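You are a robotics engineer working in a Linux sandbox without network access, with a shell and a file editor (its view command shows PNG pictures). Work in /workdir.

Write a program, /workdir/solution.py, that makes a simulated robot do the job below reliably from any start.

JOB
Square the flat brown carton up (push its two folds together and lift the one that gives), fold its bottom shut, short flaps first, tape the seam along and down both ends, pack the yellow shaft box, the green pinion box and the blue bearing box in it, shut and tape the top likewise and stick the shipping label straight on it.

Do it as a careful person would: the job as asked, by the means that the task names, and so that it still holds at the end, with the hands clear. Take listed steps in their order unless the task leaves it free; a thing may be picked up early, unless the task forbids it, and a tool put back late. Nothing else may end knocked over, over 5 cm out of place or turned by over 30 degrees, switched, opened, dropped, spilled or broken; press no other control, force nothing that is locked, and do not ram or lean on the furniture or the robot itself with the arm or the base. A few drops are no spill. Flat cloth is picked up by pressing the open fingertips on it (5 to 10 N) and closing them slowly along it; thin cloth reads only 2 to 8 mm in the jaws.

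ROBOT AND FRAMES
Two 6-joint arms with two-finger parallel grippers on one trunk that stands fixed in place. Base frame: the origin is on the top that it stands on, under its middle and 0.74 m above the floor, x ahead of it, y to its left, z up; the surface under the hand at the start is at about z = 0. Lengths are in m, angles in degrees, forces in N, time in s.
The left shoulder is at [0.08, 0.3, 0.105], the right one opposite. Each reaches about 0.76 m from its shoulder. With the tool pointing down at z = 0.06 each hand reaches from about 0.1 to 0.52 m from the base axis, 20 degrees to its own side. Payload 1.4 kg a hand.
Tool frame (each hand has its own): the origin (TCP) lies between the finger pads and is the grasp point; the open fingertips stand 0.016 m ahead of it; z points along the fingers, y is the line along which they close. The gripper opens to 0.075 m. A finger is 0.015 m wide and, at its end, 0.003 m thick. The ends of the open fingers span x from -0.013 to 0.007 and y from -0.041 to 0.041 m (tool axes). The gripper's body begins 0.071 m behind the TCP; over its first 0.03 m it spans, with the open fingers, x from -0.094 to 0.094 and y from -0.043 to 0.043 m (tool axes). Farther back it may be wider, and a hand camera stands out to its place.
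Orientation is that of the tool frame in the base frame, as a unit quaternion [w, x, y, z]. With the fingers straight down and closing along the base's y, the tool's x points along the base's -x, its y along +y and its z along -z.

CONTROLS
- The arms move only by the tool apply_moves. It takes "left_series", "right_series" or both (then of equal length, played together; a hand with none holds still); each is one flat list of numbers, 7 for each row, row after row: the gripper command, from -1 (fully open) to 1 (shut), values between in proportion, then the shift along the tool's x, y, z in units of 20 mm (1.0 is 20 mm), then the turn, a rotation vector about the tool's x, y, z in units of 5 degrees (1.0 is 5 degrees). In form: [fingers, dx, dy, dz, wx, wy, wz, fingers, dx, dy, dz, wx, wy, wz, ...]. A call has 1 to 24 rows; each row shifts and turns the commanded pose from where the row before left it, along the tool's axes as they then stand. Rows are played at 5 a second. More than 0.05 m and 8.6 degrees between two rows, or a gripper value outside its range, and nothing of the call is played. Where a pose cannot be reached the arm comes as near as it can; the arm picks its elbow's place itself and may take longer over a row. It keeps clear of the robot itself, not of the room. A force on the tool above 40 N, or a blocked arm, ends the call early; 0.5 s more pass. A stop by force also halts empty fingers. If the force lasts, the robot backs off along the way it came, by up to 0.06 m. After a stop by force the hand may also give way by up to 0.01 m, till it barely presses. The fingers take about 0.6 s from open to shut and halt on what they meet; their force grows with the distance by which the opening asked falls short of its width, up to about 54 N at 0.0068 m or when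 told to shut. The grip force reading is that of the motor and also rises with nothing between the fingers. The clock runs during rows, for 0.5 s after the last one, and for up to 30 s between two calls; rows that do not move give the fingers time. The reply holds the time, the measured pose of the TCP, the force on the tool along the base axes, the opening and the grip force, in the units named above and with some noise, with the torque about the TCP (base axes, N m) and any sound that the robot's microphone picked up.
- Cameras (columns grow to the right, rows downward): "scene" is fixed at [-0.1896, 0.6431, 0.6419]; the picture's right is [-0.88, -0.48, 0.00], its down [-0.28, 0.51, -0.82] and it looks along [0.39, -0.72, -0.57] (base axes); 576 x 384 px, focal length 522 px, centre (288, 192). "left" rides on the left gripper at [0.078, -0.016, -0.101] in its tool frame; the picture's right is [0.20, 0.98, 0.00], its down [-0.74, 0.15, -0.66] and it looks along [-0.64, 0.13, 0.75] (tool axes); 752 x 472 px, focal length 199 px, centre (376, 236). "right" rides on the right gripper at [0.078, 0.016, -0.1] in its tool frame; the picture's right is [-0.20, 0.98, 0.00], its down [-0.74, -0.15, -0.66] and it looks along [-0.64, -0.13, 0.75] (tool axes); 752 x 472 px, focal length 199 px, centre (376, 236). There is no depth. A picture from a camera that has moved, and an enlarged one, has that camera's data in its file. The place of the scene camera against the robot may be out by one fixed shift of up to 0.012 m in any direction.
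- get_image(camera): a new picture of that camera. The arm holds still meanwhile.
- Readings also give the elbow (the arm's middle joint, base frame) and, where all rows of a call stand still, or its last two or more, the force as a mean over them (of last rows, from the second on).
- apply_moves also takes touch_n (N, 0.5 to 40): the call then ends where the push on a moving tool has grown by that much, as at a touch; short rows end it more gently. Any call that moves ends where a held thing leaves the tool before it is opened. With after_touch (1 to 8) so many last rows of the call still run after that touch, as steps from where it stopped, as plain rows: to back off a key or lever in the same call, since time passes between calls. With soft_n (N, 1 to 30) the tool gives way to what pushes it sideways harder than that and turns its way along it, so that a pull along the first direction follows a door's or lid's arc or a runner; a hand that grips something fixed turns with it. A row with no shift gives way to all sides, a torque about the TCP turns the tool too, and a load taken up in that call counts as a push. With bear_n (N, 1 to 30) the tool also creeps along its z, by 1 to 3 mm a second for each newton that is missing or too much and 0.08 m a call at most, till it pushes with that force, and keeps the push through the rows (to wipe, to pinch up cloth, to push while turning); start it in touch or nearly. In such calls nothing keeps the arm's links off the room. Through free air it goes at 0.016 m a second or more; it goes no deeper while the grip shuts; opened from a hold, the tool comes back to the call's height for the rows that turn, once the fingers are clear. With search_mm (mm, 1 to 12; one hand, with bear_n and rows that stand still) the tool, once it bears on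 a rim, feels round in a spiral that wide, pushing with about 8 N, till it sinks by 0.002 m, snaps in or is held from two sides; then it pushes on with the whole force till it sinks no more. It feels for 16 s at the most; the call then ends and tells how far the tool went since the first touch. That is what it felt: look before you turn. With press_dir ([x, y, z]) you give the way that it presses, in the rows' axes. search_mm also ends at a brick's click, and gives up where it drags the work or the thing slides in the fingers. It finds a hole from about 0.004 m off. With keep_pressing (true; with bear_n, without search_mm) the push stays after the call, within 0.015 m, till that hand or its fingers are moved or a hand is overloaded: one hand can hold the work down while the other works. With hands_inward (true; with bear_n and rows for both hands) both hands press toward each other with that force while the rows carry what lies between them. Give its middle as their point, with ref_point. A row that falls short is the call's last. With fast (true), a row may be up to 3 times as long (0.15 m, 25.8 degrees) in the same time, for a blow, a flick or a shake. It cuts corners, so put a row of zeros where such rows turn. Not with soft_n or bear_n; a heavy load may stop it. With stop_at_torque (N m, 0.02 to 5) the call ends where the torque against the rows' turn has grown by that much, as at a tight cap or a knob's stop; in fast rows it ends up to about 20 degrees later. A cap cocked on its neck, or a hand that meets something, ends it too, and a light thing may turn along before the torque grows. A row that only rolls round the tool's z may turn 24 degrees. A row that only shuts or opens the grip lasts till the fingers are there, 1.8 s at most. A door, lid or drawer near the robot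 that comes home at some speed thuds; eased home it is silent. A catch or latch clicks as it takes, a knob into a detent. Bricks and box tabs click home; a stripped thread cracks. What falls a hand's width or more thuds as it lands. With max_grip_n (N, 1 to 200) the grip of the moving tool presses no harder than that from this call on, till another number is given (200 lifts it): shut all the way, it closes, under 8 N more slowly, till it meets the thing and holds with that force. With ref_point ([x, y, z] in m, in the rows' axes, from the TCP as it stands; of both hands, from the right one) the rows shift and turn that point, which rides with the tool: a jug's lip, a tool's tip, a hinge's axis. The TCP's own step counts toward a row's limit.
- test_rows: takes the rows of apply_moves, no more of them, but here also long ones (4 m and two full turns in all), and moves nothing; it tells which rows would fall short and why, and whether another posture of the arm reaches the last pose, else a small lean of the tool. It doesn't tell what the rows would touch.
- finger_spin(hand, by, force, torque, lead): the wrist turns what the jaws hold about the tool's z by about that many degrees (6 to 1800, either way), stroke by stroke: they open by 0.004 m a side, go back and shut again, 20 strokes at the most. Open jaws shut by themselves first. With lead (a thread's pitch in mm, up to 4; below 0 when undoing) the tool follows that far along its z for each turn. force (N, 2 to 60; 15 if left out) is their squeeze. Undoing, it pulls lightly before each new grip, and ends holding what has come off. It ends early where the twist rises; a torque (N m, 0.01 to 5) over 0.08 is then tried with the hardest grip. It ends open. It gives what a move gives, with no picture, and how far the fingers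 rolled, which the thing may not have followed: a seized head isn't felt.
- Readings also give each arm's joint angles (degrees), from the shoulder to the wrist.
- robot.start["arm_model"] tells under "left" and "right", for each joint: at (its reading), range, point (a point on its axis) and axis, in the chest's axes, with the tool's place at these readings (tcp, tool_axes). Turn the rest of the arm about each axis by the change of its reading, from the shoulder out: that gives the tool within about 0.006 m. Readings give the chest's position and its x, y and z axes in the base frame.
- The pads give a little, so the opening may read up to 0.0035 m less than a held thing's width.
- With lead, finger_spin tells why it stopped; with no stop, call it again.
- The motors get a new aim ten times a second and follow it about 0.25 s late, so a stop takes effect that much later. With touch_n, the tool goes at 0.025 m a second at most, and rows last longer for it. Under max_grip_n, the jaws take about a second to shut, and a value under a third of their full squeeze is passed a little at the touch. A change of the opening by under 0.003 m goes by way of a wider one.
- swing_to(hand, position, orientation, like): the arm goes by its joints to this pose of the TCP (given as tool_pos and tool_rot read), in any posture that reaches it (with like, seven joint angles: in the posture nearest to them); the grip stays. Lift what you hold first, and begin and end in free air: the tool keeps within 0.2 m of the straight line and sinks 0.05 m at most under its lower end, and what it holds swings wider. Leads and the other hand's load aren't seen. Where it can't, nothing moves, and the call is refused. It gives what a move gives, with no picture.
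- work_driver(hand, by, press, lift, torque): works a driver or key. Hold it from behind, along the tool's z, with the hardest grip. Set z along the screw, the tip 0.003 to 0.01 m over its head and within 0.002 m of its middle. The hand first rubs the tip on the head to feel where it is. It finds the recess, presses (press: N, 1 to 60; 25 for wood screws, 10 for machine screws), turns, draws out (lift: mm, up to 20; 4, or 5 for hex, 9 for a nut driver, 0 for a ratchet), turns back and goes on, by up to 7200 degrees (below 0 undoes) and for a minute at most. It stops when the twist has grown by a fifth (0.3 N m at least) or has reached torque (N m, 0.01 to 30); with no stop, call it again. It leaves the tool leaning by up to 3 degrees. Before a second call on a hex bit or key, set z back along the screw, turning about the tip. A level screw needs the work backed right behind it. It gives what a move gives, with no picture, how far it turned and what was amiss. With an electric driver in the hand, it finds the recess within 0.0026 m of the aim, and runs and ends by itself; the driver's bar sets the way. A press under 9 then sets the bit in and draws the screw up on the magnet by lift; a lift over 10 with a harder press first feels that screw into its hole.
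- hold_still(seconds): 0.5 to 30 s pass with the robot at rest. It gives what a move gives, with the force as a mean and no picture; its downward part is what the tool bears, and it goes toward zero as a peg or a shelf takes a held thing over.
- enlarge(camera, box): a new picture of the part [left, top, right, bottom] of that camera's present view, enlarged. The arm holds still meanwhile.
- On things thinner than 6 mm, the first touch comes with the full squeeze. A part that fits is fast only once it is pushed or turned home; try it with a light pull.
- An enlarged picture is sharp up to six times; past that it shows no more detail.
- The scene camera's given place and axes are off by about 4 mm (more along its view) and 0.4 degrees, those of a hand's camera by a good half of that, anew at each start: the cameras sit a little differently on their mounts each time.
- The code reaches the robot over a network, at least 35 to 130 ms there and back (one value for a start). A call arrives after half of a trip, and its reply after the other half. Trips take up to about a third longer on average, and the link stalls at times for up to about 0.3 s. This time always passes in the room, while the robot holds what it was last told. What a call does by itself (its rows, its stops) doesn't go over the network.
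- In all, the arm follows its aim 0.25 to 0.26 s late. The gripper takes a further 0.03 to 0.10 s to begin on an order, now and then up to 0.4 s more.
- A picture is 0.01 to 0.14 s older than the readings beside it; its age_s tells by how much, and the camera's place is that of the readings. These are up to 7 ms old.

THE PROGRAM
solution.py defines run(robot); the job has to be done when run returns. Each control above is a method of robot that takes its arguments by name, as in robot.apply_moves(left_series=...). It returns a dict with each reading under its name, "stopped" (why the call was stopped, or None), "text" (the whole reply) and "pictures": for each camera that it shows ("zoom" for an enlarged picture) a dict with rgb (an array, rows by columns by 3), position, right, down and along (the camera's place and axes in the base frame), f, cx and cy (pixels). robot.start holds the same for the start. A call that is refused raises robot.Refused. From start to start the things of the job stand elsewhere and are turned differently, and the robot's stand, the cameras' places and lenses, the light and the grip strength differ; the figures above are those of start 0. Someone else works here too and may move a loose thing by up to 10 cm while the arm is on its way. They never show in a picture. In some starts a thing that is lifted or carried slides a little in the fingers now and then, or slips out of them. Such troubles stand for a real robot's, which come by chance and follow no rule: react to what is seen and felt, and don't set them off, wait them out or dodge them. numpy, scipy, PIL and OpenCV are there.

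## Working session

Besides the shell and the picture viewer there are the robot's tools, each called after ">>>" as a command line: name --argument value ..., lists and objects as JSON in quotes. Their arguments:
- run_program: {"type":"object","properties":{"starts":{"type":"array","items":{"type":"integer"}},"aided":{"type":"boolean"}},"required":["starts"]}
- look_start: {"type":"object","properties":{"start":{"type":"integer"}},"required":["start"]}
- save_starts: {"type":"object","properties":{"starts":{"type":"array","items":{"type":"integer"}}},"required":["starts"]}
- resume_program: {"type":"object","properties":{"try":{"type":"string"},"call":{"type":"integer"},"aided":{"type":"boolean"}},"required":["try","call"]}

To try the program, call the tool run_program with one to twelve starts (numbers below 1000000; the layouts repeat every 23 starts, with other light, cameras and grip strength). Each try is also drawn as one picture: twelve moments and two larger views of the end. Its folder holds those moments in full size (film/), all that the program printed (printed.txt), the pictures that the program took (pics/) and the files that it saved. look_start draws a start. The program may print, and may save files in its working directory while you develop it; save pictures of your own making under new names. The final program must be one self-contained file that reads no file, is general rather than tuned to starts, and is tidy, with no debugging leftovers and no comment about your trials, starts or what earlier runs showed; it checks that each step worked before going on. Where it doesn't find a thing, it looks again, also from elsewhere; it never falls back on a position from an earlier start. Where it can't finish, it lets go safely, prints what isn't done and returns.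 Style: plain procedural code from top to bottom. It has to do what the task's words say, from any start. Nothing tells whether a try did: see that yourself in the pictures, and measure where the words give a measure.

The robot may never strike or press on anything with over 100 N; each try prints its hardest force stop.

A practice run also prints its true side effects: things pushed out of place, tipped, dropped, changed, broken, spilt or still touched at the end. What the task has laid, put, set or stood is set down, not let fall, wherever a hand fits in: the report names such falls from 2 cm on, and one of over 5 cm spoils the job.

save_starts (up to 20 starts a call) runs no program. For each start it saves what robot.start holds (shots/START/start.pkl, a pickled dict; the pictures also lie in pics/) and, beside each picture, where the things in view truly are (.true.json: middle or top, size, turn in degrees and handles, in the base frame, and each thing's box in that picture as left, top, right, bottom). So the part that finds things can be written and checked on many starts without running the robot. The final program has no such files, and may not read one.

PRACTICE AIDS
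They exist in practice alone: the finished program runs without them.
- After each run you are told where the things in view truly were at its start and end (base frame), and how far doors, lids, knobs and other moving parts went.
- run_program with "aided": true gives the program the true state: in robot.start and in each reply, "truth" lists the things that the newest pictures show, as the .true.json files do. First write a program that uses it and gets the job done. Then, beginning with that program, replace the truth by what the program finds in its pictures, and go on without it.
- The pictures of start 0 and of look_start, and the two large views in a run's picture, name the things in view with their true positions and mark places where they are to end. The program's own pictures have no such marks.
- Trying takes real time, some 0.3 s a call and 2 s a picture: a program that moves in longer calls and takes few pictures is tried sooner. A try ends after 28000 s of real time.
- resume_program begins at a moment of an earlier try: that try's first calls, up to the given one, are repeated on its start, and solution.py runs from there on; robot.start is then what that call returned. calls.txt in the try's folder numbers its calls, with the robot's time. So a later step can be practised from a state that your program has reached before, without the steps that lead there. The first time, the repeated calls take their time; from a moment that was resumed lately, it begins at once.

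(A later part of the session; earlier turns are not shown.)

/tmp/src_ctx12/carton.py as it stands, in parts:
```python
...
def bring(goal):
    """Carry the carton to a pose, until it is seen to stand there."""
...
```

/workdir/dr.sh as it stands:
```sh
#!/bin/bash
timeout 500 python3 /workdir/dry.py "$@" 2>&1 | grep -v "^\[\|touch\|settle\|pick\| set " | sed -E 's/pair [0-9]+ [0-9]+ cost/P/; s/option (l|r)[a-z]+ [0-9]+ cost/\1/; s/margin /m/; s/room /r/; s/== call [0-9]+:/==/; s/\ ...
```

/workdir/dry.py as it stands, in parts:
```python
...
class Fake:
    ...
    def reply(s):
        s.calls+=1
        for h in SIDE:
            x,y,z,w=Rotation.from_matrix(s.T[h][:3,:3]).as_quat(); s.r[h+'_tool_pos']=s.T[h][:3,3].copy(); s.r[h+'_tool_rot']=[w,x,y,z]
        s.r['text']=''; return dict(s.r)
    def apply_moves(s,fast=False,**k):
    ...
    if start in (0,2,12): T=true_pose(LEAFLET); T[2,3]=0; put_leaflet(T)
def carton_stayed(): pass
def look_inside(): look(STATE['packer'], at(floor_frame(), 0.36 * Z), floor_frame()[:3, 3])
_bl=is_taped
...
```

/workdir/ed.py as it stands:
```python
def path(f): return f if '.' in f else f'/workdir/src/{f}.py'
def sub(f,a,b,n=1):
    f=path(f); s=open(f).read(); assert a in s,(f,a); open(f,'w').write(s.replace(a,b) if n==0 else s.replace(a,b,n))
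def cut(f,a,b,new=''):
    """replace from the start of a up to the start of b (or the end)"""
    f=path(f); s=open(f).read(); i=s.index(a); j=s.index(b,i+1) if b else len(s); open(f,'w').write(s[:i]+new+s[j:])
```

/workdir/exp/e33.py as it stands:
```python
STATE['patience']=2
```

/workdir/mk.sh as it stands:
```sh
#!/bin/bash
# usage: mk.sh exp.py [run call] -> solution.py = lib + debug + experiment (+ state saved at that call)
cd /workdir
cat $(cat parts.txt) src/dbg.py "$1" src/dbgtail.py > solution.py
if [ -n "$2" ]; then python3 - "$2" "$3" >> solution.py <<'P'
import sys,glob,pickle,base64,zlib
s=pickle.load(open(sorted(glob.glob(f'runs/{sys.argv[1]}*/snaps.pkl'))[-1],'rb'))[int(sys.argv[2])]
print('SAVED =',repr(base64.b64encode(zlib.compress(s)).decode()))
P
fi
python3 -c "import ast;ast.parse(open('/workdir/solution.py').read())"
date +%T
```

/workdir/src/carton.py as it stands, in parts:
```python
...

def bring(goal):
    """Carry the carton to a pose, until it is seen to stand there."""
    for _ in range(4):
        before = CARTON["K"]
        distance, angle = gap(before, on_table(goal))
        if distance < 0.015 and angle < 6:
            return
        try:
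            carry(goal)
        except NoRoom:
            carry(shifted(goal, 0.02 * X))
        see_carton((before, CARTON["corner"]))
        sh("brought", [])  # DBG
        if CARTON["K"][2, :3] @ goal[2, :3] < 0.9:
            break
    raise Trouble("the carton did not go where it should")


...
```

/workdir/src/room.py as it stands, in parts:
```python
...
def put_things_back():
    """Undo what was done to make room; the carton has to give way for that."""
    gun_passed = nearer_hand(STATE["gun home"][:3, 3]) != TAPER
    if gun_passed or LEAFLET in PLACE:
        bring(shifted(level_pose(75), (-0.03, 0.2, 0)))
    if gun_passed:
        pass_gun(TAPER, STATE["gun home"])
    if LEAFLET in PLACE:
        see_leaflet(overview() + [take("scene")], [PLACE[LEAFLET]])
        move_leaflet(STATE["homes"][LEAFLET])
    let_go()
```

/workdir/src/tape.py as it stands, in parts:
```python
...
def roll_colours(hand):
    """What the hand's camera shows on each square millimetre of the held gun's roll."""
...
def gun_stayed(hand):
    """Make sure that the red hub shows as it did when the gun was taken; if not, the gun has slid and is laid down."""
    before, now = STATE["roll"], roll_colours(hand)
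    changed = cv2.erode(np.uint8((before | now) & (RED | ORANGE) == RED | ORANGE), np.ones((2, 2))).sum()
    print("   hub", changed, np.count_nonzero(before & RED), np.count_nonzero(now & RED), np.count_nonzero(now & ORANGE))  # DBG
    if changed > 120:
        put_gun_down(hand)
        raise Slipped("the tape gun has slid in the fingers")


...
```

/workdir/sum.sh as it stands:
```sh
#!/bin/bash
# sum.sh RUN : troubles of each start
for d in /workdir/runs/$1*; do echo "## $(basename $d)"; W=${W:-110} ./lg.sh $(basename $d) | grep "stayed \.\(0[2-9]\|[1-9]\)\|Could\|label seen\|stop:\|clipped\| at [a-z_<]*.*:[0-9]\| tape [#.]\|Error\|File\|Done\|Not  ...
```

```bash
cd /workdir; python3 - <<'E'
exec(open('ed.py').read())
sub('tape','if changed > 120:','if changed > 200:')
sub('carton','''def bring(goal):''','''def bring(goal, within=0.015):''')
sub('carton','''if distance < 0.015 and angle < 6:''','''if distance < within and angle < 400 * within:''')
sub('room','''(-0.03, 0.2, 0)))''','''(-0.03, 0.2, 0)), 0.025)''')
s=open('dry.py').read()
s=s.replace("def carton_stayed(): pass","def carton_stayed(): pass\ndef roll_colours(h): return np.zeros((9,9),np.uint8)").replace("s.r['text']=''; return","s.r['text']=''; s.r['heard']='rip'; return")
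open('dry.py','w').write(s)
E
sed -i 's/\\|label seen/\\|hub [0-9][0-9][0-9]\\|label seen/' sum.sh
./mk.sh exp/e33.py; ./dr.sh 0 | cut -c1-3000;  ./dr.sh 12 -q; ./dr.sh 7 -q
```

```text
09:47:25
== calibrated|== find the things| P .14 .30 r0.367| hand over [.34 .04] 120 1.82|== make room| P -.02 .03 r0.068| track right [230 230 230 216 204 190 178 180 180 180 180 180] [.1 .1 .1 .2 .2 .2 .3 .3 .3 .2 .2 .1]| edge 15.0| edge 11.1| track right [166 166 180 180 180 180] [.3 .3 .2 .2 .1 .1]|== square the carton up| P .68 .73 r0.248|== stand it bottom up| P .44 .57 r0.030|== flaps| P 1.20 .55 r0.169| P .18 .25 r0.034|== flaps|== fold the bottom shut| hub 0 0 0 0| r 1.03 m40 r0.003| r .41 m31 r0.027|== tape laid| l .49 m24 r0.022| r .29 m13 r0.044| tape ..........................................................................................|== tape the bottom| P 1.18 .68 r0.185| P .48 1.31 r0.188|== stand it upright| l .57 m19 r0.057|== pack the boxes| P 3.45 .34 r0.024| r .17 m32 r0.027|== flaps| P .19 .15 r0.030|== flaps|== fold the top shut| hub 0 0 0 0| r 1.02 m52 r0.003| r .33 m28 r0.026|== tape laid| l .30 m19 r0.032| r .12 m21 r0.048| tape ..........................................................................................|== tape the top| P .78 .69 r0.167| r .51 m12 r0.067| r 1.50 m9 r0.018| pinch -25 39 1 1.01| l .06 m43 r0.027| l .05 m47 r0.027| l .06 m44 r0.027| l .30 m28 r0.061|== stick the label on| P .56 .43 r0.240| hand over [ .24 -.08] -150 .97| P .14 .30 r0.367|== put things back|Done.|== end|0 clock 857 calls 414 cpu 20|
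 P 3.45 .34 r0.024|12 clock 850 calls 413 cpu 19|
 P 3.45 .34 r0.024|7 clock 690 calls 331 cpu 14|
```

>>> run_program --starts '[69,70,71,72,73,75,77,81,82,86,88,91]' --aided true

```text
start 69: the program ran to its end; ended at 759 s after 481 calls; force stops 3, the hardest at 43 N; side effects: spares carton back top is still touched; spares carton front top is still touched; picture: runs/073_start69/film.png
truly, at the start (base frame, m): flat brown carton middle [0.122, -0.063, 0.002], turned -94.0 degrees; yellow shaft box middle [0.245, 0.159, 0.017], turned -124.0 degrees; flat brown carton inside top [0.078, -0.059, 0.089], turned -94.0 degrees; green pinion box middle [0.118, 0.117, 0.015], turned 154.0 degrees; blue bearing box middle [0.033, 0.128, 0.01], turned 166.0 degrees; shipping label middle [0.223, -0.472, 0.075], turned -99.0 degrees; label feeder middle [0.256, -0.477, 0.038], turned -99.0 degrees; red tape gun middle [0.067, -0.528, 0.029], turned 86.0 degrees; flat brown carton right top flap middle [0.196, -0.274, 0.005], turned to -0.0 degrees (shut 90.0, open 0.0); flat brown carton back top flap middle [0.203, -0.239, 0.012], turned to 0.0 degrees (shut 90.0, open 0.0); flat brown carton right wall middle [0.107, -0.267, 0.005], turned to 2.0 degrees (shut 90.0, open 0.0); flat brown carton back wall middle [0.109, -0.232, 0.012], turned to 178.0 degrees (shut 90.0, open 0.0); flat brown carton back bottom flap middle [0.016, -0.225, 0.012], turned to 0.0 degrees (shut 90.0, open 0.0); leaflet middle [0.387, -0.154, 0.133], turned -94.0 degrees; flat brown carton left top flap middle [0.215, -0.035, 0.009], turned to 0.0 degrees (shut 90.0, open 0.0); flat brown carton front top flap middle [0.216, -0.07, 0.002], turned to 0.0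 degrees (shut 90.0, open 0.0)
truly, at the end (base frame, m): flat brown carton middle [0.213, 0.047, 0.052], turned 41.0 degrees; shipping label middle [0.223, -0.472, 0.075], turned -99.0 degrees; flat brown carton back top flap middle [0.321, -0.079, 0.145], turned to 11.2 degrees (shut 90.0, open 0.0); flat brown carton front top flap middle [0.215, 0.045, 0.146], turned to 2.9 degrees (shut 90.0, open 0.0); flat brown carton back wall middle [0.327, -0.085, 0.052], turned to 90.1 degrees (shut 90.0, open 0.0); flat brown carton left top flap middle [0.209, -0.071, 0.108], turned to 77.7 degrees (shut 90.0, open 0.0); flat brown carton right top flap middle [0.33, 0.033, 0.108], turned to 77.7 degrees (shut 90.0, open 0.0); flat brown carton front bottom flap middle [0.241, 0.014, 0.002], turned to 90.0 degrees (shut 90.0, open 0.0); flat brown carton left wall middle [0.178, -0.099, 0.052], turned to 89.9 degrees (shut 90.0, open 0.0); flat brown carton right wall middle [0.362, 0.06, 0.052], turned to 89.9 degrees (shut 90.0, open 0.0); leaflet middle [0.514, -0.159, 0.133], turned -91.0 degrees; red tape gun middle [0.49, 0.298, 0.029], turned -91.0 degrees; label feeder middle [0.256, -0.477, 0.038], turned -99.0 degrees
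truly, parts that move: flat brown carton right top flap turns from 90 (shut) to 0 (open) degrees: -0 at the start, -0 to 128.7 on the way, 77.7 at the end; flat brown carton back top flap turns from 90 (shut) to 0 (open) degrees: 0 at the start, 0 to 23.7 on the way, 11.2 at the end; flat brown carton right wall turns from 90 (shut) to 0 (open) degrees: 2 at the start, 2 to 94.7 on the way, 89.9 at the end; flat brown carton back wall turns from 90 (shut) to 0 (open) degrees: 178 at the start, 45 to 178 on the way, 90.1 at the end; flat brown carton back bottom flap turns from 90 (shut) to 0 (open) degrees: 0 at the start, -1.5 to 90.3 on the way, 90 at the end; flat brown carton left top flap turns from 90 (shut) to 0 (open) degrees: 0 at the start, -1.5 to 131.7 on the way, 77.7 at the end; flat brown carton front top flap turns from 90 (shut) to 0 (open) degrees: 0 at the start, -1.3 to 5.5 on the way, 2.9 at the end; flat brown carton left wall turns from 90 (shut) to 0 (open) degrees: 2 at the start, 2 to 135 on the way, 89.9 at the end

start 70: the program ran to its end; ended at 819 s after 501 calls; force stops 0; side effects: none; picture: runs/073_start70/film.png
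truly, at the start (base frame, m): flat brown carton middle [0.185, 0.155, 0.002], turned 90.0 degrees; yellow shaft box middle [0.191, -0.235, 0.017], turned -6.0 degrees; flat brown carton inside top [0.23, 0.155, 0.089], turned 90.0 degrees; green pinion box middle [0.192, -0.072, 0.015], turned 5.0 degrees; blue bearing box middle [0.334, -0.095, 0.01], turned -155.0 degrees; shipping label middle [0.042, 0.55, 0.075], turned 90.0 degrees; flat brown carton back bottom flap middle [0.279, 0.325, 0.012], turned to 0.0 degrees (shut 90.0, open 0.0); flat brown carton front bottom flap middle [0.279, 0.155, 0.002], turned to 0.0 degrees (shut 90.0, open 0.0); flat brown carton back wall middle [0.185, 0.325, 0.012], turned to 178.0 degrees (shut 90.0, open 0.0); flat brown carton left bottom flap middle [0.275, 0.12, 0.009], turned to 0.0 degrees (shut 90.0, open 0.0); flat brown carton left wall middle [0.185, 0.12, 0.009], turned to 2.0 degrees (shut 90.0, open 0.0); flat brown carton back top flap middle [0.091, 0.325, 0.012], turned to 0.0 degrees (shut 90.0, open 0.0); flat brown carton front top flap middle [0.091, 0.155, 0.002], turned to 0.0 degrees (shut 90.0, open 0.0); red tape gun middle [0.23, 0.636, 0.029], turned -82.0 degrees; flat brown carton left top flap middle [0.095, 0.12, 0.009], turned to 0.0 degrees (shut 90.0, open 0.0)
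truly, at the end (base frame, m): flat brown carton middle [0.285, -0.068, 0.052], turned -157.0 degrees; shipping label middle [0.248, -0.029, 0.105], turned -65.0 degrees; flat brown carton back top flap middle [0.228, 0.05, 0.103], turned to 90.0 degrees (shut 90.0, open 0.0); flat brown carton left top flap middle [0.321, 0.04, 0.099], turned to 90.0 degrees (shut 90.0, open 0.0); flat brown carton front top flap middle [0.268, -0.028, 0.103], turned to 90.2 degrees (shut 90.0, open 0.0); flat brown carton back wall middle [0.211, 0.089, 0.052], turned to 92.3 degrees (shut 90.0, open 0.0); flat brown carton left wall middle [0.36, 0.059, 0.052], turned to 87.7 degrees (shut 90.0, open 0.0); flat brown carton right top flap middle [0.175, -0.019, 0.099], turned to 90.0 degrees (shut 90.0, open 0.0)
truly, parts that move: flat brown carton back bottom flap turns from 90 (shut) to 0 (open) degrees: 0 at the start, 0 to 90.2 on the way, 90 at the end; flat brown carton front bottom flap turns from 90 (shut) to 0 (open) degrees: 0 at the start, 0 to 90 on the way, 90 at the end; flat brown carton back wall turns from 90 (shut) to 0 (open) degrees: 178 at the start, 45 to 178 on the way, 92.3 at the end; flat brown carton left bottom flap turns from 90 (shut) to 0 (open) degrees: 0 at the start, 0 to 147.9 on the way, 89.7 at the end; flat brown carton left wall turns from 90 (shut) to 0 (open) degrees: 2 at the start, 2 to 135 on the way, 87.7 at the end; flat brown carton back top flap turns from 90 (shut) to 0 (open) degrees: 0 at the start, -0.6 to 90.3 on the way, 90 at the end; flat brown carton front top flap turns from 90 (shut) to 0 (open) degrees: 0 at the start, -0.4 to 90.3 on the way, 90.2 at the end; flat brown carton left top flap turns from 90 (shut) to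 0 (open) degrees: 0 at the start, -2.1 to 122.5 on the way, 90 at the end

start 71: the program ran to its end; ended at 1085 s after 676 calls; force stops 0; side effects: none; picture: runs/073_start71/film.png
truly, at the start (base frame, m): yellow shaft box middle [0.253, 0.248, 0.017], turned -156.0 degrees; flat brown carton inside top [0.114, -0.049, 0.089], turned -111.0 degrees; green pinion box middle [0.158, 0.142, 0.015], turned 144.0 degrees; blue bearing box middle [0.04, 0.132, 0.01], turned -79.0 degrees; shipping label middle [0.323, -0.422, 0.075], turned -115.0 degrees; label feeder middle [0.353, -0.436, 0.038], turned -115.0 degrees; red tape gun middle [0.159, -0.549, 0.029], turned 83.0 degrees; flat brown carton back top flap middle [0.183, -0.257, 0.012], turned to 0.0 degrees (shut 90.0, open 0.0); leaflet middle [0.419, -0.103, 0.133], turned -104.0 degrees; flat brown carton back wall middle [0.095, -0.223, 0.012], turned to 178.0 degrees (shut 90.0, open 0.0); flat brown carton front top flap middle [0.243, -0.098, 0.002], turned to 0.0 degrees (shut 90.0, open 0.0); flat brown carton left top flap middle [0.252, -0.064, 0.009], turned to 0.0 degrees (shut 90.0, open 0.0); flat brown carton left wall middle [0.168, -0.032, 0.009], turned to 2.0 degrees (shut 90.0, open 0.0); flat brown carton back bottom flap middle [0.008, -0.19, 0.012], turned to 0.0 degrees (shut 90.0, open 0.0); flat brown carton left bottom flap middle [0.084, 0.0, 0.009], turned to 0.0 degrees (shut 90.0, open 0.0)
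truly, at the end (base frame, m): flat brown carton middle [0.14, 0.218, 0.052], turned 73.0 degrees; shipping label middle [0.172, 0.2, 0.105], turned -15.0 degrees; flat brown carton right top flap middle [0.247, 0.267, 0.099], turned to 89.9 degrees (shut 90.0, open 0.0); flat brown carton back top flap middle [0.265, 0.179, 0.103], turned to 90.0 degrees (shut 90.0, open 0.0); flat brown carton front top flap middle [0.181, 0.205, 0.103], turned to 90.2 degrees (shut 90.0, open 0.0); flat brown carton right wall middle [0.26, 0.308, 0.052], turned to 89.8 degrees (shut 90.0, open 0.0); flat brown carton left top flap middle [0.2, 0.117, 0.099], turned to 89.9 degrees (shut 90.0, open 0.0); flat brown carton back wall middle [0.306, 0.166, 0.052], turned to 90.2 degrees (shut 90.0, open 0.0); leaflet middle [0.419, -0.102, 0.133], turned -104.0 degrees; label feeder middle [0.353, -0.436, 0.038], turned -115.0 degrees; flat brown carton left wall middle [0.187, 0.076, 0.052], turned to 89.8 degrees (shut 90.0, open 0.0)
truly, parts that move: flat brown carton back top flap turns from 90 (shut) to 0 (open) degrees: 0 at the start, -2.7 to 90.3 on the way, 90 at the end; flat brown carton back wall turns from 90 (shut) to 0 (open) degrees: 178 at the start, 45 to 178 on the way, 90.2 at the end; flat brown carton front top flap turns from 90 (shut) to 0 (open) degrees: 0 at the start, -1.6 to 90.3 on the way, 90.2 at the end; flat brown carton left top flap turns from 90 (shut) to 0 (open) degrees: 0 at the start, 0 to 149.3 on the way, 89.9 at the end; flat brown carton left wall turns from 90 (shut) to 0 (open) degrees: 2 at the start, 2 to 135 on the way, 89.8 at the end; flat brown carton back bottom flap turns from 90 (shut) to 0 (open) degrees: 0 at the start,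 -1.9 to 90.3 on the way, 90 at the end; flat brown carton left bottom flap turns from 90 (shut) to 0 (open) degrees: 0 at the start, 0 to 147 on the way, 89.7 at the end; flat brown carton front bottom flap turns from 90 (shut) to 0 (open) degrees: 0 at the start, 0 to 90.3 on the way, 90 at the end

start 72: the program ran to its end; ended at 866 s after 526 calls; force stops 0; side effects: none; picture: runs/073_start72/film.png
truly, at the start (base frame, m): flat brown carton middle [0.235, 0.205, 0.002], turned 90.0 degrees; yellow shaft box middle [0.204, -0.114, 0.017], turned -123.0 degrees; flat brown carton inside top [0.28, 0.205, 0.089], turned 90.0 degrees; green pinion box middle [0.093, -0.133, 0.015], turned -151.0 degrees; blue bearing box middle [0.205, 0.026, 0.01], turned -106.0 degrees; shipping label middle [0.092, 0.6, 0.075], turned 90.0 degrees; flat brown carton back bottom flap middle [0.329, 0.375, 0.012], turned to 0.0 degrees (shut 90.0, open 0.0); flat brown carton front bottom flap middle [0.329, 0.205, 0.002], turned to 0.0 degrees (shut 90.0, open 0.0); flat brown carton left bottom flap middle [0.325, 0.17, 0.009], turned to 0.0 degrees (shut 90.0, open 0.0); flat brown carton back wall middle [0.235, 0.375, 0.012], turned to 178.0 degrees (shut 90.0, open 0.0); flat brown carton left wall middle [0.235, 0.17, 0.009], turned to 2.0 degrees (shut 90.0, open 0.0); flat brown carton back top flap middle [0.141, 0.375, 0.012], turned to 0.0 degrees (shut 90.0, open 0.0); flat brown carton front top flap middle [0.141, 0.205, 0.002], turned to 0.0 degrees (shut 90.0, open 0.0); flat brown carton left top flap middle [0.145, 0.17, 0.009], turned to 0.0 degrees (shut 90.0, open 0.0); red tape gun middle [0.28, 0.686, 0.029], turned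 -82.0 degrees
truly, at the end (base frame, m): flat brown carton middle [0.284, -0.077, 0.052], turned -154.0 degrees; shipping label middle [0.251, -0.046, 0.105], turned -62.0 degrees; flat brown carton left top flap middle [0.317, 0.034, 0.099], turned to 90.0 degrees (shut 90.0, open 0.0); flat brown carton front top flap middle [0.266, -0.038, 0.103], turned to 90.3 degrees (shut 90.0, open 0.0); flat brown carton back top flap middle [0.224, 0.039, 0.103], turned to 90.0 degrees (shut 90.0, open 0.0); flat brown carton left wall middle [0.355, 0.053, 0.052], turned to 88.5 degrees (shut 90.0, open 0.0); flat brown carton back wall middle [0.206, 0.078, 0.052], turned to 91.5 degrees (shut 90.0, open 0.0); flat brown carton right top flap middle [0.174, -0.033, 0.098], turned to 91.6 degrees (shut 90.0, open 0.0)
truly, parts that move: flat brown carton back bottom flap turns from 90 (shut) to 0 (open) degrees: 0 at the start, 0 to 90.3 on the way, 90 at the end; flat brown carton front bottom flap turns from 90 (shut) to 0 (open) degrees: 0 at the start, 0 to 90 on the way, 90 at the end; flat brown carton left bottom flap turns from 90 (shut) to 0 (open) degrees: 0 at the start, 0 to 148.7 on the way, 89.7 at the end; flat brown carton back wall turns from 90 (shut) to 0 (open) degrees: 178 at the start, 45 to 178 on the way, 91.5 at the end; flat brown carton left wall turns from 90 (shut) to 0 (open) degrees: 2 at the start, 2 to 135 on the way, 88.5 at the end; flat brown carton back top flap turns from 90 (shut) to 0 (open) degrees: 0 at the start, -1.1 to 90.3 on the way, 90 at the end; flat brown carton front top flap turns from 90 (shut) to 0 (open) degrees: 0 at the start, -0.1 to 90.3 on the way, 90.3 at the end; flat brown carton left top flap turns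 from 90 (shut) to 0 (open) degrees: 0 at the start, 0 to 124.7 on the way, 90 at the end

start 73: the program ran to its end; ended at 930 s after 567 calls; force stops 0; side effects: none; picture: runs/073_start73/film.png
truly, at the start (base frame, m): flat brown carton middle [0.184, 0.192, 0.002], turned 97.0 degrees; yellow shaft box middle [0.103, -0.1, 0.017], turned -80.0 degrees; flat brown carton inside top [0.229, 0.198, 0.089], turned 97.0 degrees; green pinion box middle [0.255, -0.172, 0.015], turned 33.0 degrees; blue bearing box middle [0.215, -0.051, 0.01], turned 134.0 degrees; flat brown carton front bottom flap middle [0.277, 0.204, 0.002], turned to 0.0 degrees (shut 90.0, open 0.0); flat brown carton back bottom flap middle [0.255, 0.372, 0.012], turned to 0.0 degrees (shut 90.0, open 0.0); flat brown carton left bottom flap middle [0.278, 0.169, 0.009], turned to 0.0 degrees (shut 90.0, open 0.0); flat brown carton back wall middle [0.162, 0.36, 0.012], turned to 178.0 degrees (shut 90.0, open 0.0); flat brown carton left wall middle [0.189, 0.157, 0.009], turned to 2.0 degrees (shut 90.0, open 0.0); flat brown carton front top flap middle [0.091, 0.18, 0.002], turned to 0.0 degrees (shut 90.0, open 0.0); flat brown carton back top flap middle [0.069, 0.348, 0.012], turned to 0.0 degrees (shut 90.0, open 0.0); flat brown carton left top flap middle [0.1, 0.145, 0.009], turned to 0.0 degrees (shut 90.0, open 0.0)
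truly, at the end (base frame, m): flat brown carton middle [0.276, -0.084, 0.052], turned -155.0 degrees; shipping label middle [0.247, -0.053, 0.105], turned -65.0 degrees; flat brown carton front top flap middle [0.258, -0.045, 0.103], turned to 90.2 degrees (shut 90.0, open 0.0); flat brown carton left top flap middle [0.311, 0.026, 0.099], turned to 89.9 degrees (shut 90.0, open 0.0); flat brown carton back top flap middle [0.22, 0.033, 0.103], turned to 89.9 degrees (shut 90.0, open 0.0); flat brown carton right top flap middle [0.167, -0.038, 0.099], turned to 89.9 degrees (shut 90.0, open 0.0); flat brown carton back wall middle [0.202, 0.072, 0.053], turned to 90.8 degrees (shut 90.0, open 0.0); flat brown carton left wall middle [0.35, 0.045, 0.052], turned to 89.2 degrees (shut 90.0, open 0.0)
truly, parts that move: flat brown carton front bottom flap turns from 90 (shut) to 0 (open) degrees: 0 at the start, 0 to 90.3 on the way, 90 at the end; flat brown carton back bottom flap turns from 90 (shut) to 0 (open) degrees: 0 at the start, 0 to 90.3 on the way, 90 at the end; flat brown carton left bottom flap turns from 90 (shut) to 0 (open) degrees: 0 at the start, 0 to 147.9 on the way, 89.7 at the end; flat brown carton back wall turns from 90 (shut) to 0 (open) degrees: 178 at the start, 45 to 178 on the way, 90.8 at the end; flat brown carton left wall turns from 90 (shut) to 0 (open) degrees: 2 at the start, 2 to 135 on the way, 89.2 at the end; flat brown carton front top flap turns from 90 (shut) to 0 (open) degrees: 0 at the start, -0.6 to 90.3 on the way, 90.2 at the end; flat brown carton back top flap turns from 90 (shut) to 0 (open) degrees: 0 at the start, -1.5 to 90.3 on the way, 89.9 at the end; flat brown carton left top flap turns from 90 (shut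) to 0 (open) degrees: 0 at the start, 0 to 126.2 on the way, 89.9 at the end

start 75: the program ran to its end; ended at 828 s after 501 calls; force stops 0; side effects: none; picture: runs/073_start75/film.png
truly, at the start (base frame, m): flat brown carton middle [0.219, 0.107, 0.002], turned 89.0 degrees; yellow shaft box middle [0.152, -0.094, 0.017], turned 153.0 degrees; flat brown carton inside top [0.264, 0.106, 0.089], turned 89.0 degrees; green pinion box middle [0.323, -0.15, 0.015], turned -67.0 degrees; blue bearing box middle [0.321, -0.063, 0.01], turned 118.0 degrees; shipping label middle [0.042, 0.5, 0.075], turned 90.0 degrees; flat brown carton back bottom flap middle [0.315, 0.275, 0.012], turned to 0.0 degrees (shut 90.0, open 0.0); flat brown carton back wall middle [0.222, 0.276, 0.012], turned to 178.0 degrees (shut 90.0, open 0.0); flat brown carton front bottom flap middle [0.313, 0.105, 0.002], turned to 0.0 degrees (shut 90.0, open 0.0); flat brown carton left bottom flap middle [0.309, 0.07, 0.009], turned to 0.0 degrees (shut 90.0, open 0.0); flat brown carton back top flap middle [0.128, 0.278, 0.012], turned to 0.0 degrees (shut 90.0, open 0.0); flat brown carton left wall middle [0.219, 0.071, 0.009], turned to 2.0 degrees (shut 90.0, open 0.0); red tape gun middle [0.23, 0.586, 0.029], turned -82.0 degrees; flat brown carton front top flap middle [0.126, 0.108, 0.002], turned to 0.0 degrees (shut 90.0, open 0.0); flat brown carton left top flap middle [0.129, 0.073, 0.009], turned to 0.0 degrees (shut 90.0, open 0.0); label feeder middle [0.009, 0.5, 0.038], turned 90.0 degrees
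truly, at the end (base frame, m): flat brown carton middle [0.28, -0.074, 0.052], turned -157.0 degrees; shipping label middle [0.247, -0.026, 0.105], turned -66.0 degrees; flat brown carton front top flap middle [0.263, -0.034, 0.103], turned to 90.2 degrees (shut 90.0, open 0.0); flat brown carton back top flap middle [0.223, 0.043, 0.103], turned to 90.0 degrees (shut 90.0, open 0.0); flat brown carton left top flap middle [0.316, 0.034, 0.099], turned to 89.9 degrees (shut 90.0, open 0.0); flat brown carton right top flap middle [0.17, -0.025, 0.099], turned to 90.0 degrees (shut 90.0, open 0.0); flat brown carton back wall middle [0.206, 0.083, 0.052], turned to 92.2 degrees (shut 90.0, open 0.0); flat brown carton left wall middle [0.355, 0.052, 0.052], turned to 87.8 degrees (shut 90.0, open 0.0)
truly, parts that move: flat brown carton back bottom flap turns from 90 (shut) to 0 (open) degrees: 0 at the start, 0 to 90.3 on the way, 90 at the end; flat brown carton back wall turns from 90 (shut) to 0 (open) degrees: 178 at the start, 45 to 178 on the way, 92.2 at the end; flat brown carton front bottom flap turns from 90 (shut) to 0 (open) degrees: 0 at the start, 0 to 90.3 on the way, 90 at the end; flat brown carton left bottom flap turns from 90 (shut) to 0 (open) degrees: 0 at the start, 0 to 147.4 on the way, 89.7 at the end; flat brown carton back top flap turns from 90 (shut) to 0 (open) degrees: 0 at the start, -1.8 to 90.3 on the way, 90 at the end; flat brown carton left wall turns from 90 (shut) to 0 (open) degrees: 2 at the start, 2 to 135 on the way, 87.8 at the end; flat brown carton front top flap turns from 90 (shut) to 0 (open) degrees: 0 at the start, 0 to 90.3 on the way, 90.2 at the end; flat brown carton left top flap turns from 90 (shut) to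 0 (open) degrees: 0 at the start, 0 to 124.2 on the way, 89.9 at the end

start 77: the program ran to its end; ended at 837 s after 507 calls; force stops 0; side effects: none; picture: runs/073_start77/film.png
truly, at the start (base frame, m): flat brown carton middle [0.235, 0.155, 0.002], turned 90.0 degrees; yellow shaft box middle [0.077, -0.152, 0.017], turned -17.0 degrees; flat brown carton inside top [0.28, 0.155, 0.089], turned 90.0 degrees; green pinion box middle [0.214, -0.155, 0.015], turned -161.0 degrees; blue bearing box middle [0.182, -0.001, 0.01], turned -172.0 degrees; shipping label middle [0.092, 0.55, 0.075], turned 90.0 degrees; flat brown carton back bottom flap middle [0.329, 0.325, 0.012], turned to 0.0 degrees (shut 90.0, open 0.0); flat brown carton front bottom flap middle [0.329, 0.155, 0.002], turned to 0.0 degrees (shut 90.0, open 0.0); flat brown carton back wall middle [0.235, 0.325, 0.012], turned to 178.0 degrees (shut 90.0, open 0.0); flat brown carton left bottom flap middle [0.325, 0.12, 0.009], turned to 0.0 degrees (shut 90.0, open 0.0); flat brown carton left wall middle [0.235, 0.12, 0.009], turned to 2.0 degrees (shut 90.0, open 0.0); flat brown carton back top flap middle [0.141, 0.325, 0.012], turned to 0.0 degrees (shut 90.0, open 0.0); flat brown carton front top flap middle [0.141, 0.155, 0.002], turned to 0.0 degrees (shut 90.0, open 0.0); flat brown carton left top flap middle [0.145, 0.12, 0.009], turned to 0.0 degrees (shut 90.0, open 0.0); red tape gun middle [0.28, 0.636, 0.029], turned -82.0 degrees; label feeder middle [0.059, 0.55, 0.038], turned 90.0 degrees
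truly, at the end (base frame, m): flat brown carton middle [0.293, -0.075, 0.052], turned -156.0 degrees; shipping label middle [0.258, -0.036, 0.105], turned -64.0 degrees; flat brown carton front top flap middle [0.275, -0.036, 0.103], turned to 90.2 degrees (shut 90.0, open 0.0); flat brown carton back top flap middle [0.233, 0.041, 0.103], turned to 90.0 degrees (shut 90.0, open 0.0); flat brown carton left top flap middle [0.327, 0.034, 0.099], turned to 89.9 degrees (shut 90.0, open 0.0); flat brown carton right top flap middle [0.182, -0.029, 0.098], turned to 91.9 degrees (shut 90.0, open 0.0); flat brown carton back wall middle [0.216, 0.08, 0.052], turned to 92.2 degrees (shut 90.0, open 0.0); flat brown carton left wall middle [0.365, 0.053, 0.052], turned to 87.8 degrees (shut 90.0, open 0.0)
truly, parts that move: flat brown carton back bottom flap turns from 90 (shut) to 0 (open) degrees: 0 at the start, 0 to 90.3 on the way, 90 at the end; flat brown carton front bottom flap turns from 90 (shut) to 0 (open) degrees: 0 at the start, 0 to 90.3 on the way, 90.1 at the end; flat brown carton back wall turns from 90 (shut) to 0 (open) degrees: 178 at the start, 45 to 178 on the way, 92.2 at the end; flat brown carton left bottom flap turns from 90 (shut) to 0 (open) degrees: 0 at the start, 0 to 148.1 on the way, 89.8 at the end; flat brown carton left wall turns from 90 (shut) to 0 (open) degrees: 2 at the start, 2 to 135 on the way, 87.8 at the end; flat brown carton back top flap turns from 90 (shut) to 0 (open) degrees: 0 at the start, -1.4 to 90.3 on the way, 90 at the end; flat brown carton front top flap turns from 90 (shut) to 0 (open) degrees: 0 at the start, 0 to 90.3 on the way, 90.2 at the end; flat brown carton left top flap turns from 90 (shut)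 to 0 (open) degrees: 0 at the start, 0 to 126.8 on the way, 89.9 at the end

start 81: the program ran to its end; ended at 1131 s after 668 calls; force stops 0; side effects: none; picture: runs/073_start81/film.png
truly, at the start (base frame, m): yellow shaft box middle [0.287, 0.074, 0.017], turned 4.0 degrees; flat brown carton inside top [0.167, -0.148, 0.089], turned -107.0 degrees; green pinion box middle [0.115, 0.106, 0.015], turned -97.0 degrees; blue bearing box middle [0.237, 0.246, 0.01], turned -160.0 degrees; shipping label middle [0.309, -0.507, 0.075], turned -126.0 degrees; flat brown carton back top flap middle [0.251, -0.35, 0.012], turned to 0.0 degrees (shut 90.0, open 0.0); flat brown carton front top flap middle [0.299, -0.188, 0.002], turned to 0.0 degrees (shut 90.0, open 0.0); flat brown carton back wall middle [0.161, -0.324, 0.012], turned to 178.0 degrees (shut 90.0, open 0.0); flat brown carton left top flap middle [0.306, -0.153, 0.009], turned to 0.0 degrees (shut 90.0, open 0.0); leaflet middle [0.478, -0.202, 0.133], turned -87.0 degrees; flat brown carton left wall middle [0.22, -0.127, 0.009], turned to 2.0 degrees (shut 90.0, open 0.0); label feeder middle [0.336, -0.526, 0.038], turned -126.0 degrees; flat brown carton back bottom flap middle [0.071, -0.297, 0.012], turned to 0.0 degrees (shut 90.0, open 0.0); flat brown carton front bottom flap middle [0.12, -0.134, 0.002], turned to 0.0 degrees (shut 90.0, open 0.0); flat brown carton left bottom flap middle [0.133, -0.101, 0.009], turned to 0.0 degrees (shut 90.0, open 0.0); red tape gun middle [0.131, -0.615, 0.029], turned 103.0 degrees
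truly, at the end (base frame, m): flat brown carton middle [0.137, 0.219, 0.052], turned 73.0 degrees; shipping label middle [0.177, 0.198, 0.105], turned -15.0 degrees; flat brown carton right top flap middle [0.245, 0.269, 0.099], turned to 89.9 degrees (shut 90.0, open 0.0); flat brown carton back top flap middle [0.263, 0.182, 0.103], turned to 90.0 degrees (shut 90.0, open 0.0); flat brown carton front top flap middle [0.179, 0.206, 0.103], turned to 90.1 degrees (shut 90.0, open 0.0); flat brown carton right wall middle [0.257, 0.311, 0.052], turned to 89.2 degrees (shut 90.0, open 0.0); flat brown carton left top flap middle [0.197, 0.119, 0.099], turned to 89.9 degrees (shut 90.0, open 0.0); flat brown carton back wall middle [0.304, 0.169, 0.052], turned to 90.8 degrees (shut 90.0, open 0.0); leaflet middle [0.478, -0.194, 0.133], turned -85.0 degrees; flat brown carton left wall middle [0.184, 0.078, 0.052], turned to 89.2 degrees (shut 90.0, open 0.0)
truly, parts that move: flat brown carton back top flap turns from 90 (shut) to 0 (open) degrees: 0 at the start, -0.8 to 90.3 on the way, 90 at the end; flat brown carton front top flap turns from 90 (shut) to 0 (open) degrees: 0 at the start, -1.3 to 90.3 on the way, 90.1 at the end; flat brown carton back wall turns from 90 (shut) to 0 (open) degrees: 178 at the start, 45 to 178 on the way, 90.8 at the end; flat brown carton left top flap turns from 90 (shut) to 0 (open) degrees: 0 at the start, 0 to 147.9 on the way, 89.9 at the end; flat brown carton left wall turns from 90 (shut) to 0 (open) degrees: 2 at the start, 2 to 135 on the way, 89.2 at the end; flat brown carton back bottom flap turns from 90 (shut) to 0 (open) degrees: 0 at the start, -1.3 to 90.3 on the way, 90 at the end; flat brown carton front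 bottom flap turns from 90 (shut) to 0 (open) degrees: 0 at the start, -0.6 to 90.3 on the way, 90 at the end; flat brown carton left bottom flap turns from 90 (shut) to 0 (open) degrees: 0 at the start, 0 to 153.1 on the way, 89.7 at the end

start 82: the program ran to its end; ended at 908 s after 527 calls; force stops 0; side effects: none; picture: runs/073_start82/film.png
truly, at the start (base frame, m): yellow shaft box middle [0.288, -0.213, 0.017], turned 74.0 degrees; flat brown carton inside top [0.23, 0.155, 0.089], turned 90.0 degrees; green pinion box middle [0.194, -0.046, 0.015], turned 143.0 degrees; blue bearing box middle [0.135, -0.189, 0.01], turned -52.0 degrees; shipping label middle [0.042, 0.55, 0.075], turned 90.0 degrees; flat brown carton back bottom flap middle [0.279, 0.325, 0.012], turned to 0.0 degrees (shut 90.0, open 0.0); flat brown carton front bottom flap middle [0.279, 0.155, 0.002], turned to 0.0 degrees (shut 90.0, open 0.0); flat brown carton back wall middle [0.185, 0.325, 0.012], turned to 178.0 degrees (shut 90.0, open 0.0); flat brown carton left bottom flap middle [0.275, 0.12, 0.009], turned to 0.0 degrees (shut 90.0, open 0.0); flat brown carton left wall middle [0.185, 0.12, 0.009], turned to 2.0 degrees (shut 90.0, open 0.0); flat brown carton back top flap middle [0.091, 0.325, 0.012], turned to 0.0 degrees (shut 90.0, open 0.0); flat brown carton front top flap middle [0.091, 0.155, 0.002], turned to 0.0 degrees (shut 90.0, open 0.0); red tape gun middle [0.23, 0.636, 0.029], turned -82.0 degrees; flat brown carton left top flap middle [0.095, 0.12, 0.009], turned to 0.0 degrees (shut 90.0, open 0.0)
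truly, at the end (base frame, m): flat brown carton middle [0.283, -0.078, 0.052], turned -156.0 degrees; shipping label middle [0.259, -0.032, 0.105], turned -64.0 degrees; flat brown carton front top flap middle [0.265, -0.039, 0.103], turned to 90.1 degrees (shut 90.0, open 0.0); flat brown carton left top flap middle [0.317, 0.031, 0.099], turned to 89.8 degrees (shut 90.0, open 0.0); flat brown carton back top flap middle [0.224, 0.039, 0.103], turned to 90.0 degrees (shut 90.0, open 0.0); flat brown carton right top flap middle [0.172, -0.031, 0.099], turned to 89.8 degrees (shut 90.0, open 0.0); flat brown carton back wall middle [0.207, 0.078, 0.052], turned to 91.9 degrees (shut 90.0, open 0.0); flat brown carton left wall middle [0.356, 0.05, 0.052], turned to 88.1 degrees (shut 90.0, open 0.0)
truly, parts that move: flat brown carton back bottom flap turns from 90 (shut) to 0 (open) degrees: 0 at the start, -1.5 to 90.3 on the way, 90 at the end; flat brown carton front bottom flap turns from 90 (shut) to 0 (open) degrees: 0 at the start, -1.5 to 90.3 on the way, 90 at the end; flat brown carton back wall turns from 90 (shut) to 0 (open) degrees: 178 at the start, 45 to 178 on the way, 91.9 at the end; flat brown carton left bottom flap turns from 90 (shut) to 0 (open) degrees: 0 at the start, 0 to 147.6 on the way, 89.8 at the end; flat brown carton left wall turns from 90 (shut) to 0 (open) degrees: 2 at the start, 2 to 135 on the way, 88.1 at the end; flat brown carton back top flap turns from 90 (shut) to 0 (open) degrees: 0 at the start, -0.7 to 90.3 on the way, 90 at the end; flat brown carton front top flap turns from 90 (shut) to 0 (open) degrees: 0 at the start, -0.2 to 90.3 on the way, 90.1 at the end; flat brown carton left top flap turns from 90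 (shut) to 0 (open) degrees: 0 at the start, 0 to 124.7 on the way, 89.8 at the end

start 86: the program ran to its end; ended at 859 s after 504 calls; force stops 0; side effects: none; picture: runs/073_start86/film.png
truly, at the start (base frame, m): flat brown carton middle [0.185, 0.155, 0.002], turned 90.0 degrees; yellow shaft box middle [0.15, -0.211, 0.017], turned 100.0 degrees; flat brown carton inside top [0.23, 0.155, 0.089], turned 90.0 degrees; green pinion box middle [0.253, -0.086, 0.015], turned 151.0 degrees; blue bearing box middle [0.152, -0.046, 0.01], turned 171.0 degrees; shipping label middle [0.042, 0.55, 0.075], turned 90.0 degrees; flat brown carton back bottom flap middle [0.279, 0.325, 0.012], turned to 0.0 degrees (shut 90.0, open 0.0); flat brown carton front bottom flap middle [0.279, 0.155, 0.002], turned to 0.0 degrees (shut 90.0, open 0.0); flat brown carton back wall middle [0.185, 0.325, 0.012], turned to 178.0 degrees (shut 90.0, open 0.0); flat brown carton left bottom flap middle [0.275, 0.12, 0.009], turned to 0.0 degrees (shut 90.0, open 0.0); flat brown carton left wall middle [0.185, 0.12, 0.009], turned to 2.0 degrees (shut 90.0, open 0.0); flat brown carton back top flap middle [0.091, 0.325, 0.012], turned to 0.0 degrees (shut 90.0, open 0.0); flat brown carton front top flap middle [0.091, 0.155, 0.002], turned to 0.0 degrees (shut 90.0, open 0.0); flat brown carton left top flap middle [0.095, 0.12, 0.009], turned to 0.0 degrees (shut 90.0, open 0.0); red tape gun middle [0.23, 0.636, 0.029], turned -82.0 degrees
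truly, at the end (base frame, m): flat brown carton middle [0.281, -0.08, 0.052], turned -156.0 degrees; shipping label middle [0.251, -0.036, 0.105], turned -63.0 degrees; flat brown carton front top flap middle [0.263, -0.041, 0.103], turned to 90.2 degrees (shut 90.0, open 0.0); flat brown carton back top flap middle [0.221, 0.036, 0.103], turned to 90.0 degrees (shut 90.0, open 0.0); flat brown carton left top flap middle [0.315, 0.029, 0.099], turned to 90.0 degrees (shut 90.0, open 0.0); flat brown carton right top flap middle [0.17, -0.033, 0.099], turned to 90.0 degrees (shut 90.0, open 0.0); flat brown carton back wall middle [0.204, 0.076, 0.052], turned to 92.2 degrees (shut 90.0, open 0.0); flat brown carton left wall middle [0.353, 0.048, 0.052], turned to 87.8 degrees (shut 90.0, open 0.0)
truly, parts that move: flat brown carton back bottom flap turns from 90 (shut) to 0 (open) degrees: 0 at the start, 0 to 90.3 on the way, 90 at the end; flat brown carton front bottom flap turns from 90 (shut) to 0 (open) degrees: 0 at the start, 0 to 90.3 on the way, 90 at the end; flat brown carton back wall turns from 90 (shut) to 0 (open) degrees: 178 at the start, 45 to 178 on the way, 92.2 at the end; flat brown carton left bottom flap turns from 90 (shut) to 0 (open) degrees: 0 at the start, 0 to 152.4 on the way, 89.7 at the end; flat brown carton left wall turns from 90 (shut) to 0 (open) degrees: 2 at the start, 2 to 135 on the way, 87.8 at the end; flat brown carton back top flap turns from 90 (shut) to 0 (open) degrees: 0 at the start, -2.4 to 90.3 on the way, 90 at the end; flat brown carton front top flap turns from 90 (shut) to 0 (open) degrees: 0 at the start, 0 to 90.3 on the way, 90.2 at the end; flat brown carton left top flap turns from 90 (shut) to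 0 (open) degrees: 0 at the start, 0 to 122.5 on the way, 90 at the end

start 88: the program ran to its end; ended at 1077 s after 653 calls; force stops 0; side effects: none; picture: runs/073_start88/film.png
truly, at the start (base frame, m): flat brown carton middle [0.235, 0.105, 0.002], turned 90.0 degrees; yellow shaft box middle [0.195, -0.24, 0.017], turned -66.0 degrees; flat brown carton inside top [0.28, 0.105, 0.089], turned 90.0 degrees; green pinion box middle [0.312, -0.3, 0.015], turned 25.0 degrees; blue bearing box middle [0.252, -0.08, 0.01], turned -102.0 degrees; shipping label middle [0.092, 0.5, 0.075], turned 90.0 degrees; flat brown carton back bottom flap middle [0.329, 0.275, 0.012], turned to 0.0 degrees (shut 90.0, open 0.0); flat brown carton back wall middle [0.235, 0.275, 0.012], turned to 178.0 degrees (shut 90.0, open 0.0); flat brown carton front bottom flap middle [0.329, 0.105, 0.002], turned to 0.0 degrees (shut 90.0, open 0.0); flat brown carton left bottom flap middle [0.325, 0.07, 0.009], turned to 0.0 degrees (shut 90.0, open 0.0); flat brown carton back top flap middle [0.141, 0.275, 0.012], turned to 0.0 degrees (shut 90.0, open 0.0); flat brown carton left wall middle [0.235, 0.07, 0.009], turned to 2.0 degrees (shut 90.0, open 0.0); red tape gun middle [0.28, 0.586, 0.029], turned -82.0 degrees; flat brown carton front top flap middle [0.141, 0.105, 0.002], turned to 0.0 degrees (shut 90.0, open 0.0); flat brown carton left top flap middle [0.145, 0.07, 0.009], turned to 0.0 degrees (shut 90.0, open 0.0); label feeder middle [0.059, 0.5, 0.038], turned 90.0 degrees
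truly, at the end (base frame, m): flat brown carton middle [0.29, -0.077, 0.052], turned -156.0 degrees; shipping label middle [0.257, -0.033, 0.105], turned -68.0 degrees; flat brown carton front top flap middle [0.273, -0.037, 0.103], turned to 90.0 degrees (shut 90.0, open 0.0); flat brown carton back top flap middle [0.234, 0.041, 0.103], turned to 90.0 degrees (shut 90.0, open 0.0); flat brown carton left top flap middle [0.326, 0.033, 0.099], turned to 89.8 degrees (shut 90.0, open 0.0); flat brown carton right top flap middle [0.181, -0.029, 0.098], turned to 91.0 degrees (shut 90.0, open 0.0); flat brown carton back wall middle [0.217, 0.081, 0.052], turned to 91.5 degrees (shut 90.0, open 0.0); flat brown carton left wall middle [0.365, 0.051, 0.052], turned to 88.5 degrees (shut 90.0, open 0.0)
truly, parts that move: flat brown carton back bottom flap turns from 90 (shut) to 0 (open) degrees: 0 at the start, -1 to 90.3 on the way, 90 at the end; flat brown carton back wall turns from 90 (shut) to 0 (open) degrees: 178 at the start, 45 to 178 on the way, 91.5 at the end; flat brown carton front bottom flap turns from 90 (shut) to 0 (open) degrees: 0 at the start, -1.4 to 90.3 on the way, 90 at the end; flat brown carton left bottom flap turns from 90 (shut) to 0 (open) degrees: 0 at the start, 0 to 147.9 on the way, 89.7 at the end; flat brown carton back top flap turns from 90 (shut) to 0 (open) degrees: 0 at the start, -1.5 to 90.3 on the way, 90 at the end; flat brown carton left wall turns from 90 (shut) to 0 (open) degrees: 2 at the start, 2 to 135 on the way, 88.5 at the end; flat brown carton front top flap turns from 90 (shut) to 0 (open) degrees: 0 at the start, -0.8 to 90.3 on the way, 90 at the end; flat brown carton left top flap turns from 90 (shut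) to 0 (open) degrees: 0 at the start, 0 to 124.7 on the way, 89.8 at the end

start 91: the program ran to its end; ended at 836 s after 516 calls; force stops 0; side effects: none; picture: runs/073_start91/film.png
truly, at the start (base frame, m): flat brown carton middle [0.185, 0.155, 0.002], turned 90.0 degrees; yellow shaft box middle [0.18, -0.186, 0.017], turned -87.0 degrees; flat brown carton inside top [0.23, 0.155, 0.089], turned 90.0 degrees; green pinion box middle [0.203, -0.026, 0.015], turned -139.0 degrees; blue bearing box middle [0.321, -0.021, 0.01], turned -93.0 degrees; shipping label middle [0.042, 0.55, 0.075], turned 90.0 degrees; flat brown carton back bottom flap middle [0.279, 0.325, 0.012], turned to 0.0 degrees (shut 90.0, open 0.0); flat brown carton front bottom flap middle [0.279, 0.155, 0.002], turned to 0.0 degrees (shut 90.0, open 0.0); flat brown carton back wall middle [0.185, 0.325, 0.012], turned to 178.0 degrees (shut 90.0, open 0.0); flat brown carton left bottom flap middle [0.275, 0.12, 0.009], turned to 0.0 degrees (shut 90.0, open 0.0); flat brown carton left wall middle [0.185, 0.12, 0.009], turned to 2.0 degrees (shut 90.0, open 0.0); flat brown carton back top flap middle [0.091, 0.325, 0.012], turned to 0.0 degrees (shut 90.0, open 0.0); flat brown carton front top flap middle [0.091, 0.155, 0.002], turned to 0.0 degrees (shut 90.0, open 0.0); flat brown carton left top flap middle [0.095, 0.12, 0.009], turned to 0.0 degrees (shut 90.0, open 0.0); red tape gun middle [0.23, 0.636, 0.029], turned -82.0 degrees
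truly, at the end (base frame, m): flat brown carton middle [0.284, -0.078, 0.052], turned -156.0 degrees; shipping label middle [0.259, -0.036, 0.105], turned -65.0 degrees; flat brown carton back top flap middle [0.227, 0.039, 0.103], turned to 90.0 degrees (shut 90.0, open 0.0); flat brown carton front top flap middle [0.266, -0.039, 0.103], turned to 90.2 degrees (shut 90.0, open 0.0); flat brown carton left top flap middle [0.319, 0.032, 0.099], turned to 89.9 degrees (shut 90.0, open 0.0); flat brown carton back wall middle [0.21, 0.079, 0.052], turned to 91.2 degrees (shut 90.0, open 0.0); flat brown carton right top flap middle [0.175, -0.031, 0.099], turned to 89.9 degrees (shut 90.0, open 0.0); flat brown carton left wall middle [0.358, 0.05, 0.052], turned to 88.8 degrees (shut 90.0, open 0.0)
truly, parts that move: flat brown carton back bottom flap turns from 90 (shut) to 0 (open) degrees: 0 at the start, 0 to 90.3 on the way, 90 at the end; flat brown carton front bottom flap turns from 90 (shut) to 0 (open) degrees: 0 at the start, 0 to 90.3 on the way, 90 at the end; flat brown carton back wall turns from 90 (shut) to 0 (open) degrees: 178 at the start, 45 to 178 on the way, 91.2 at the end; flat brown carton left bottom flap turns from 90 (shut) to 0 (open) degrees: 0 at the start, 0 to 147.4 on the way, 89.7 at the end; flat brown carton left wall turns from 90 (shut) to 0 (open) degrees: 2 at the start, 2 to 135 on the way, 88.8 at the end; flat brown carton back top flap turns from 90 (shut) to 0 (open) degrees: 0 at the start, -1.4 to 90.3 on the way, 90 at the end; flat brown carton front top flap turns from 90 (shut) to 0 (open) degrees: 0 at the start, 0 to 90.3 on the way, 90.2 at the end; flat brown carton left top flap turns from 90 (shut) to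 0 (open) degrees: 0 at the start, 0 to 126.1 on the way, 89.9 at the end
```

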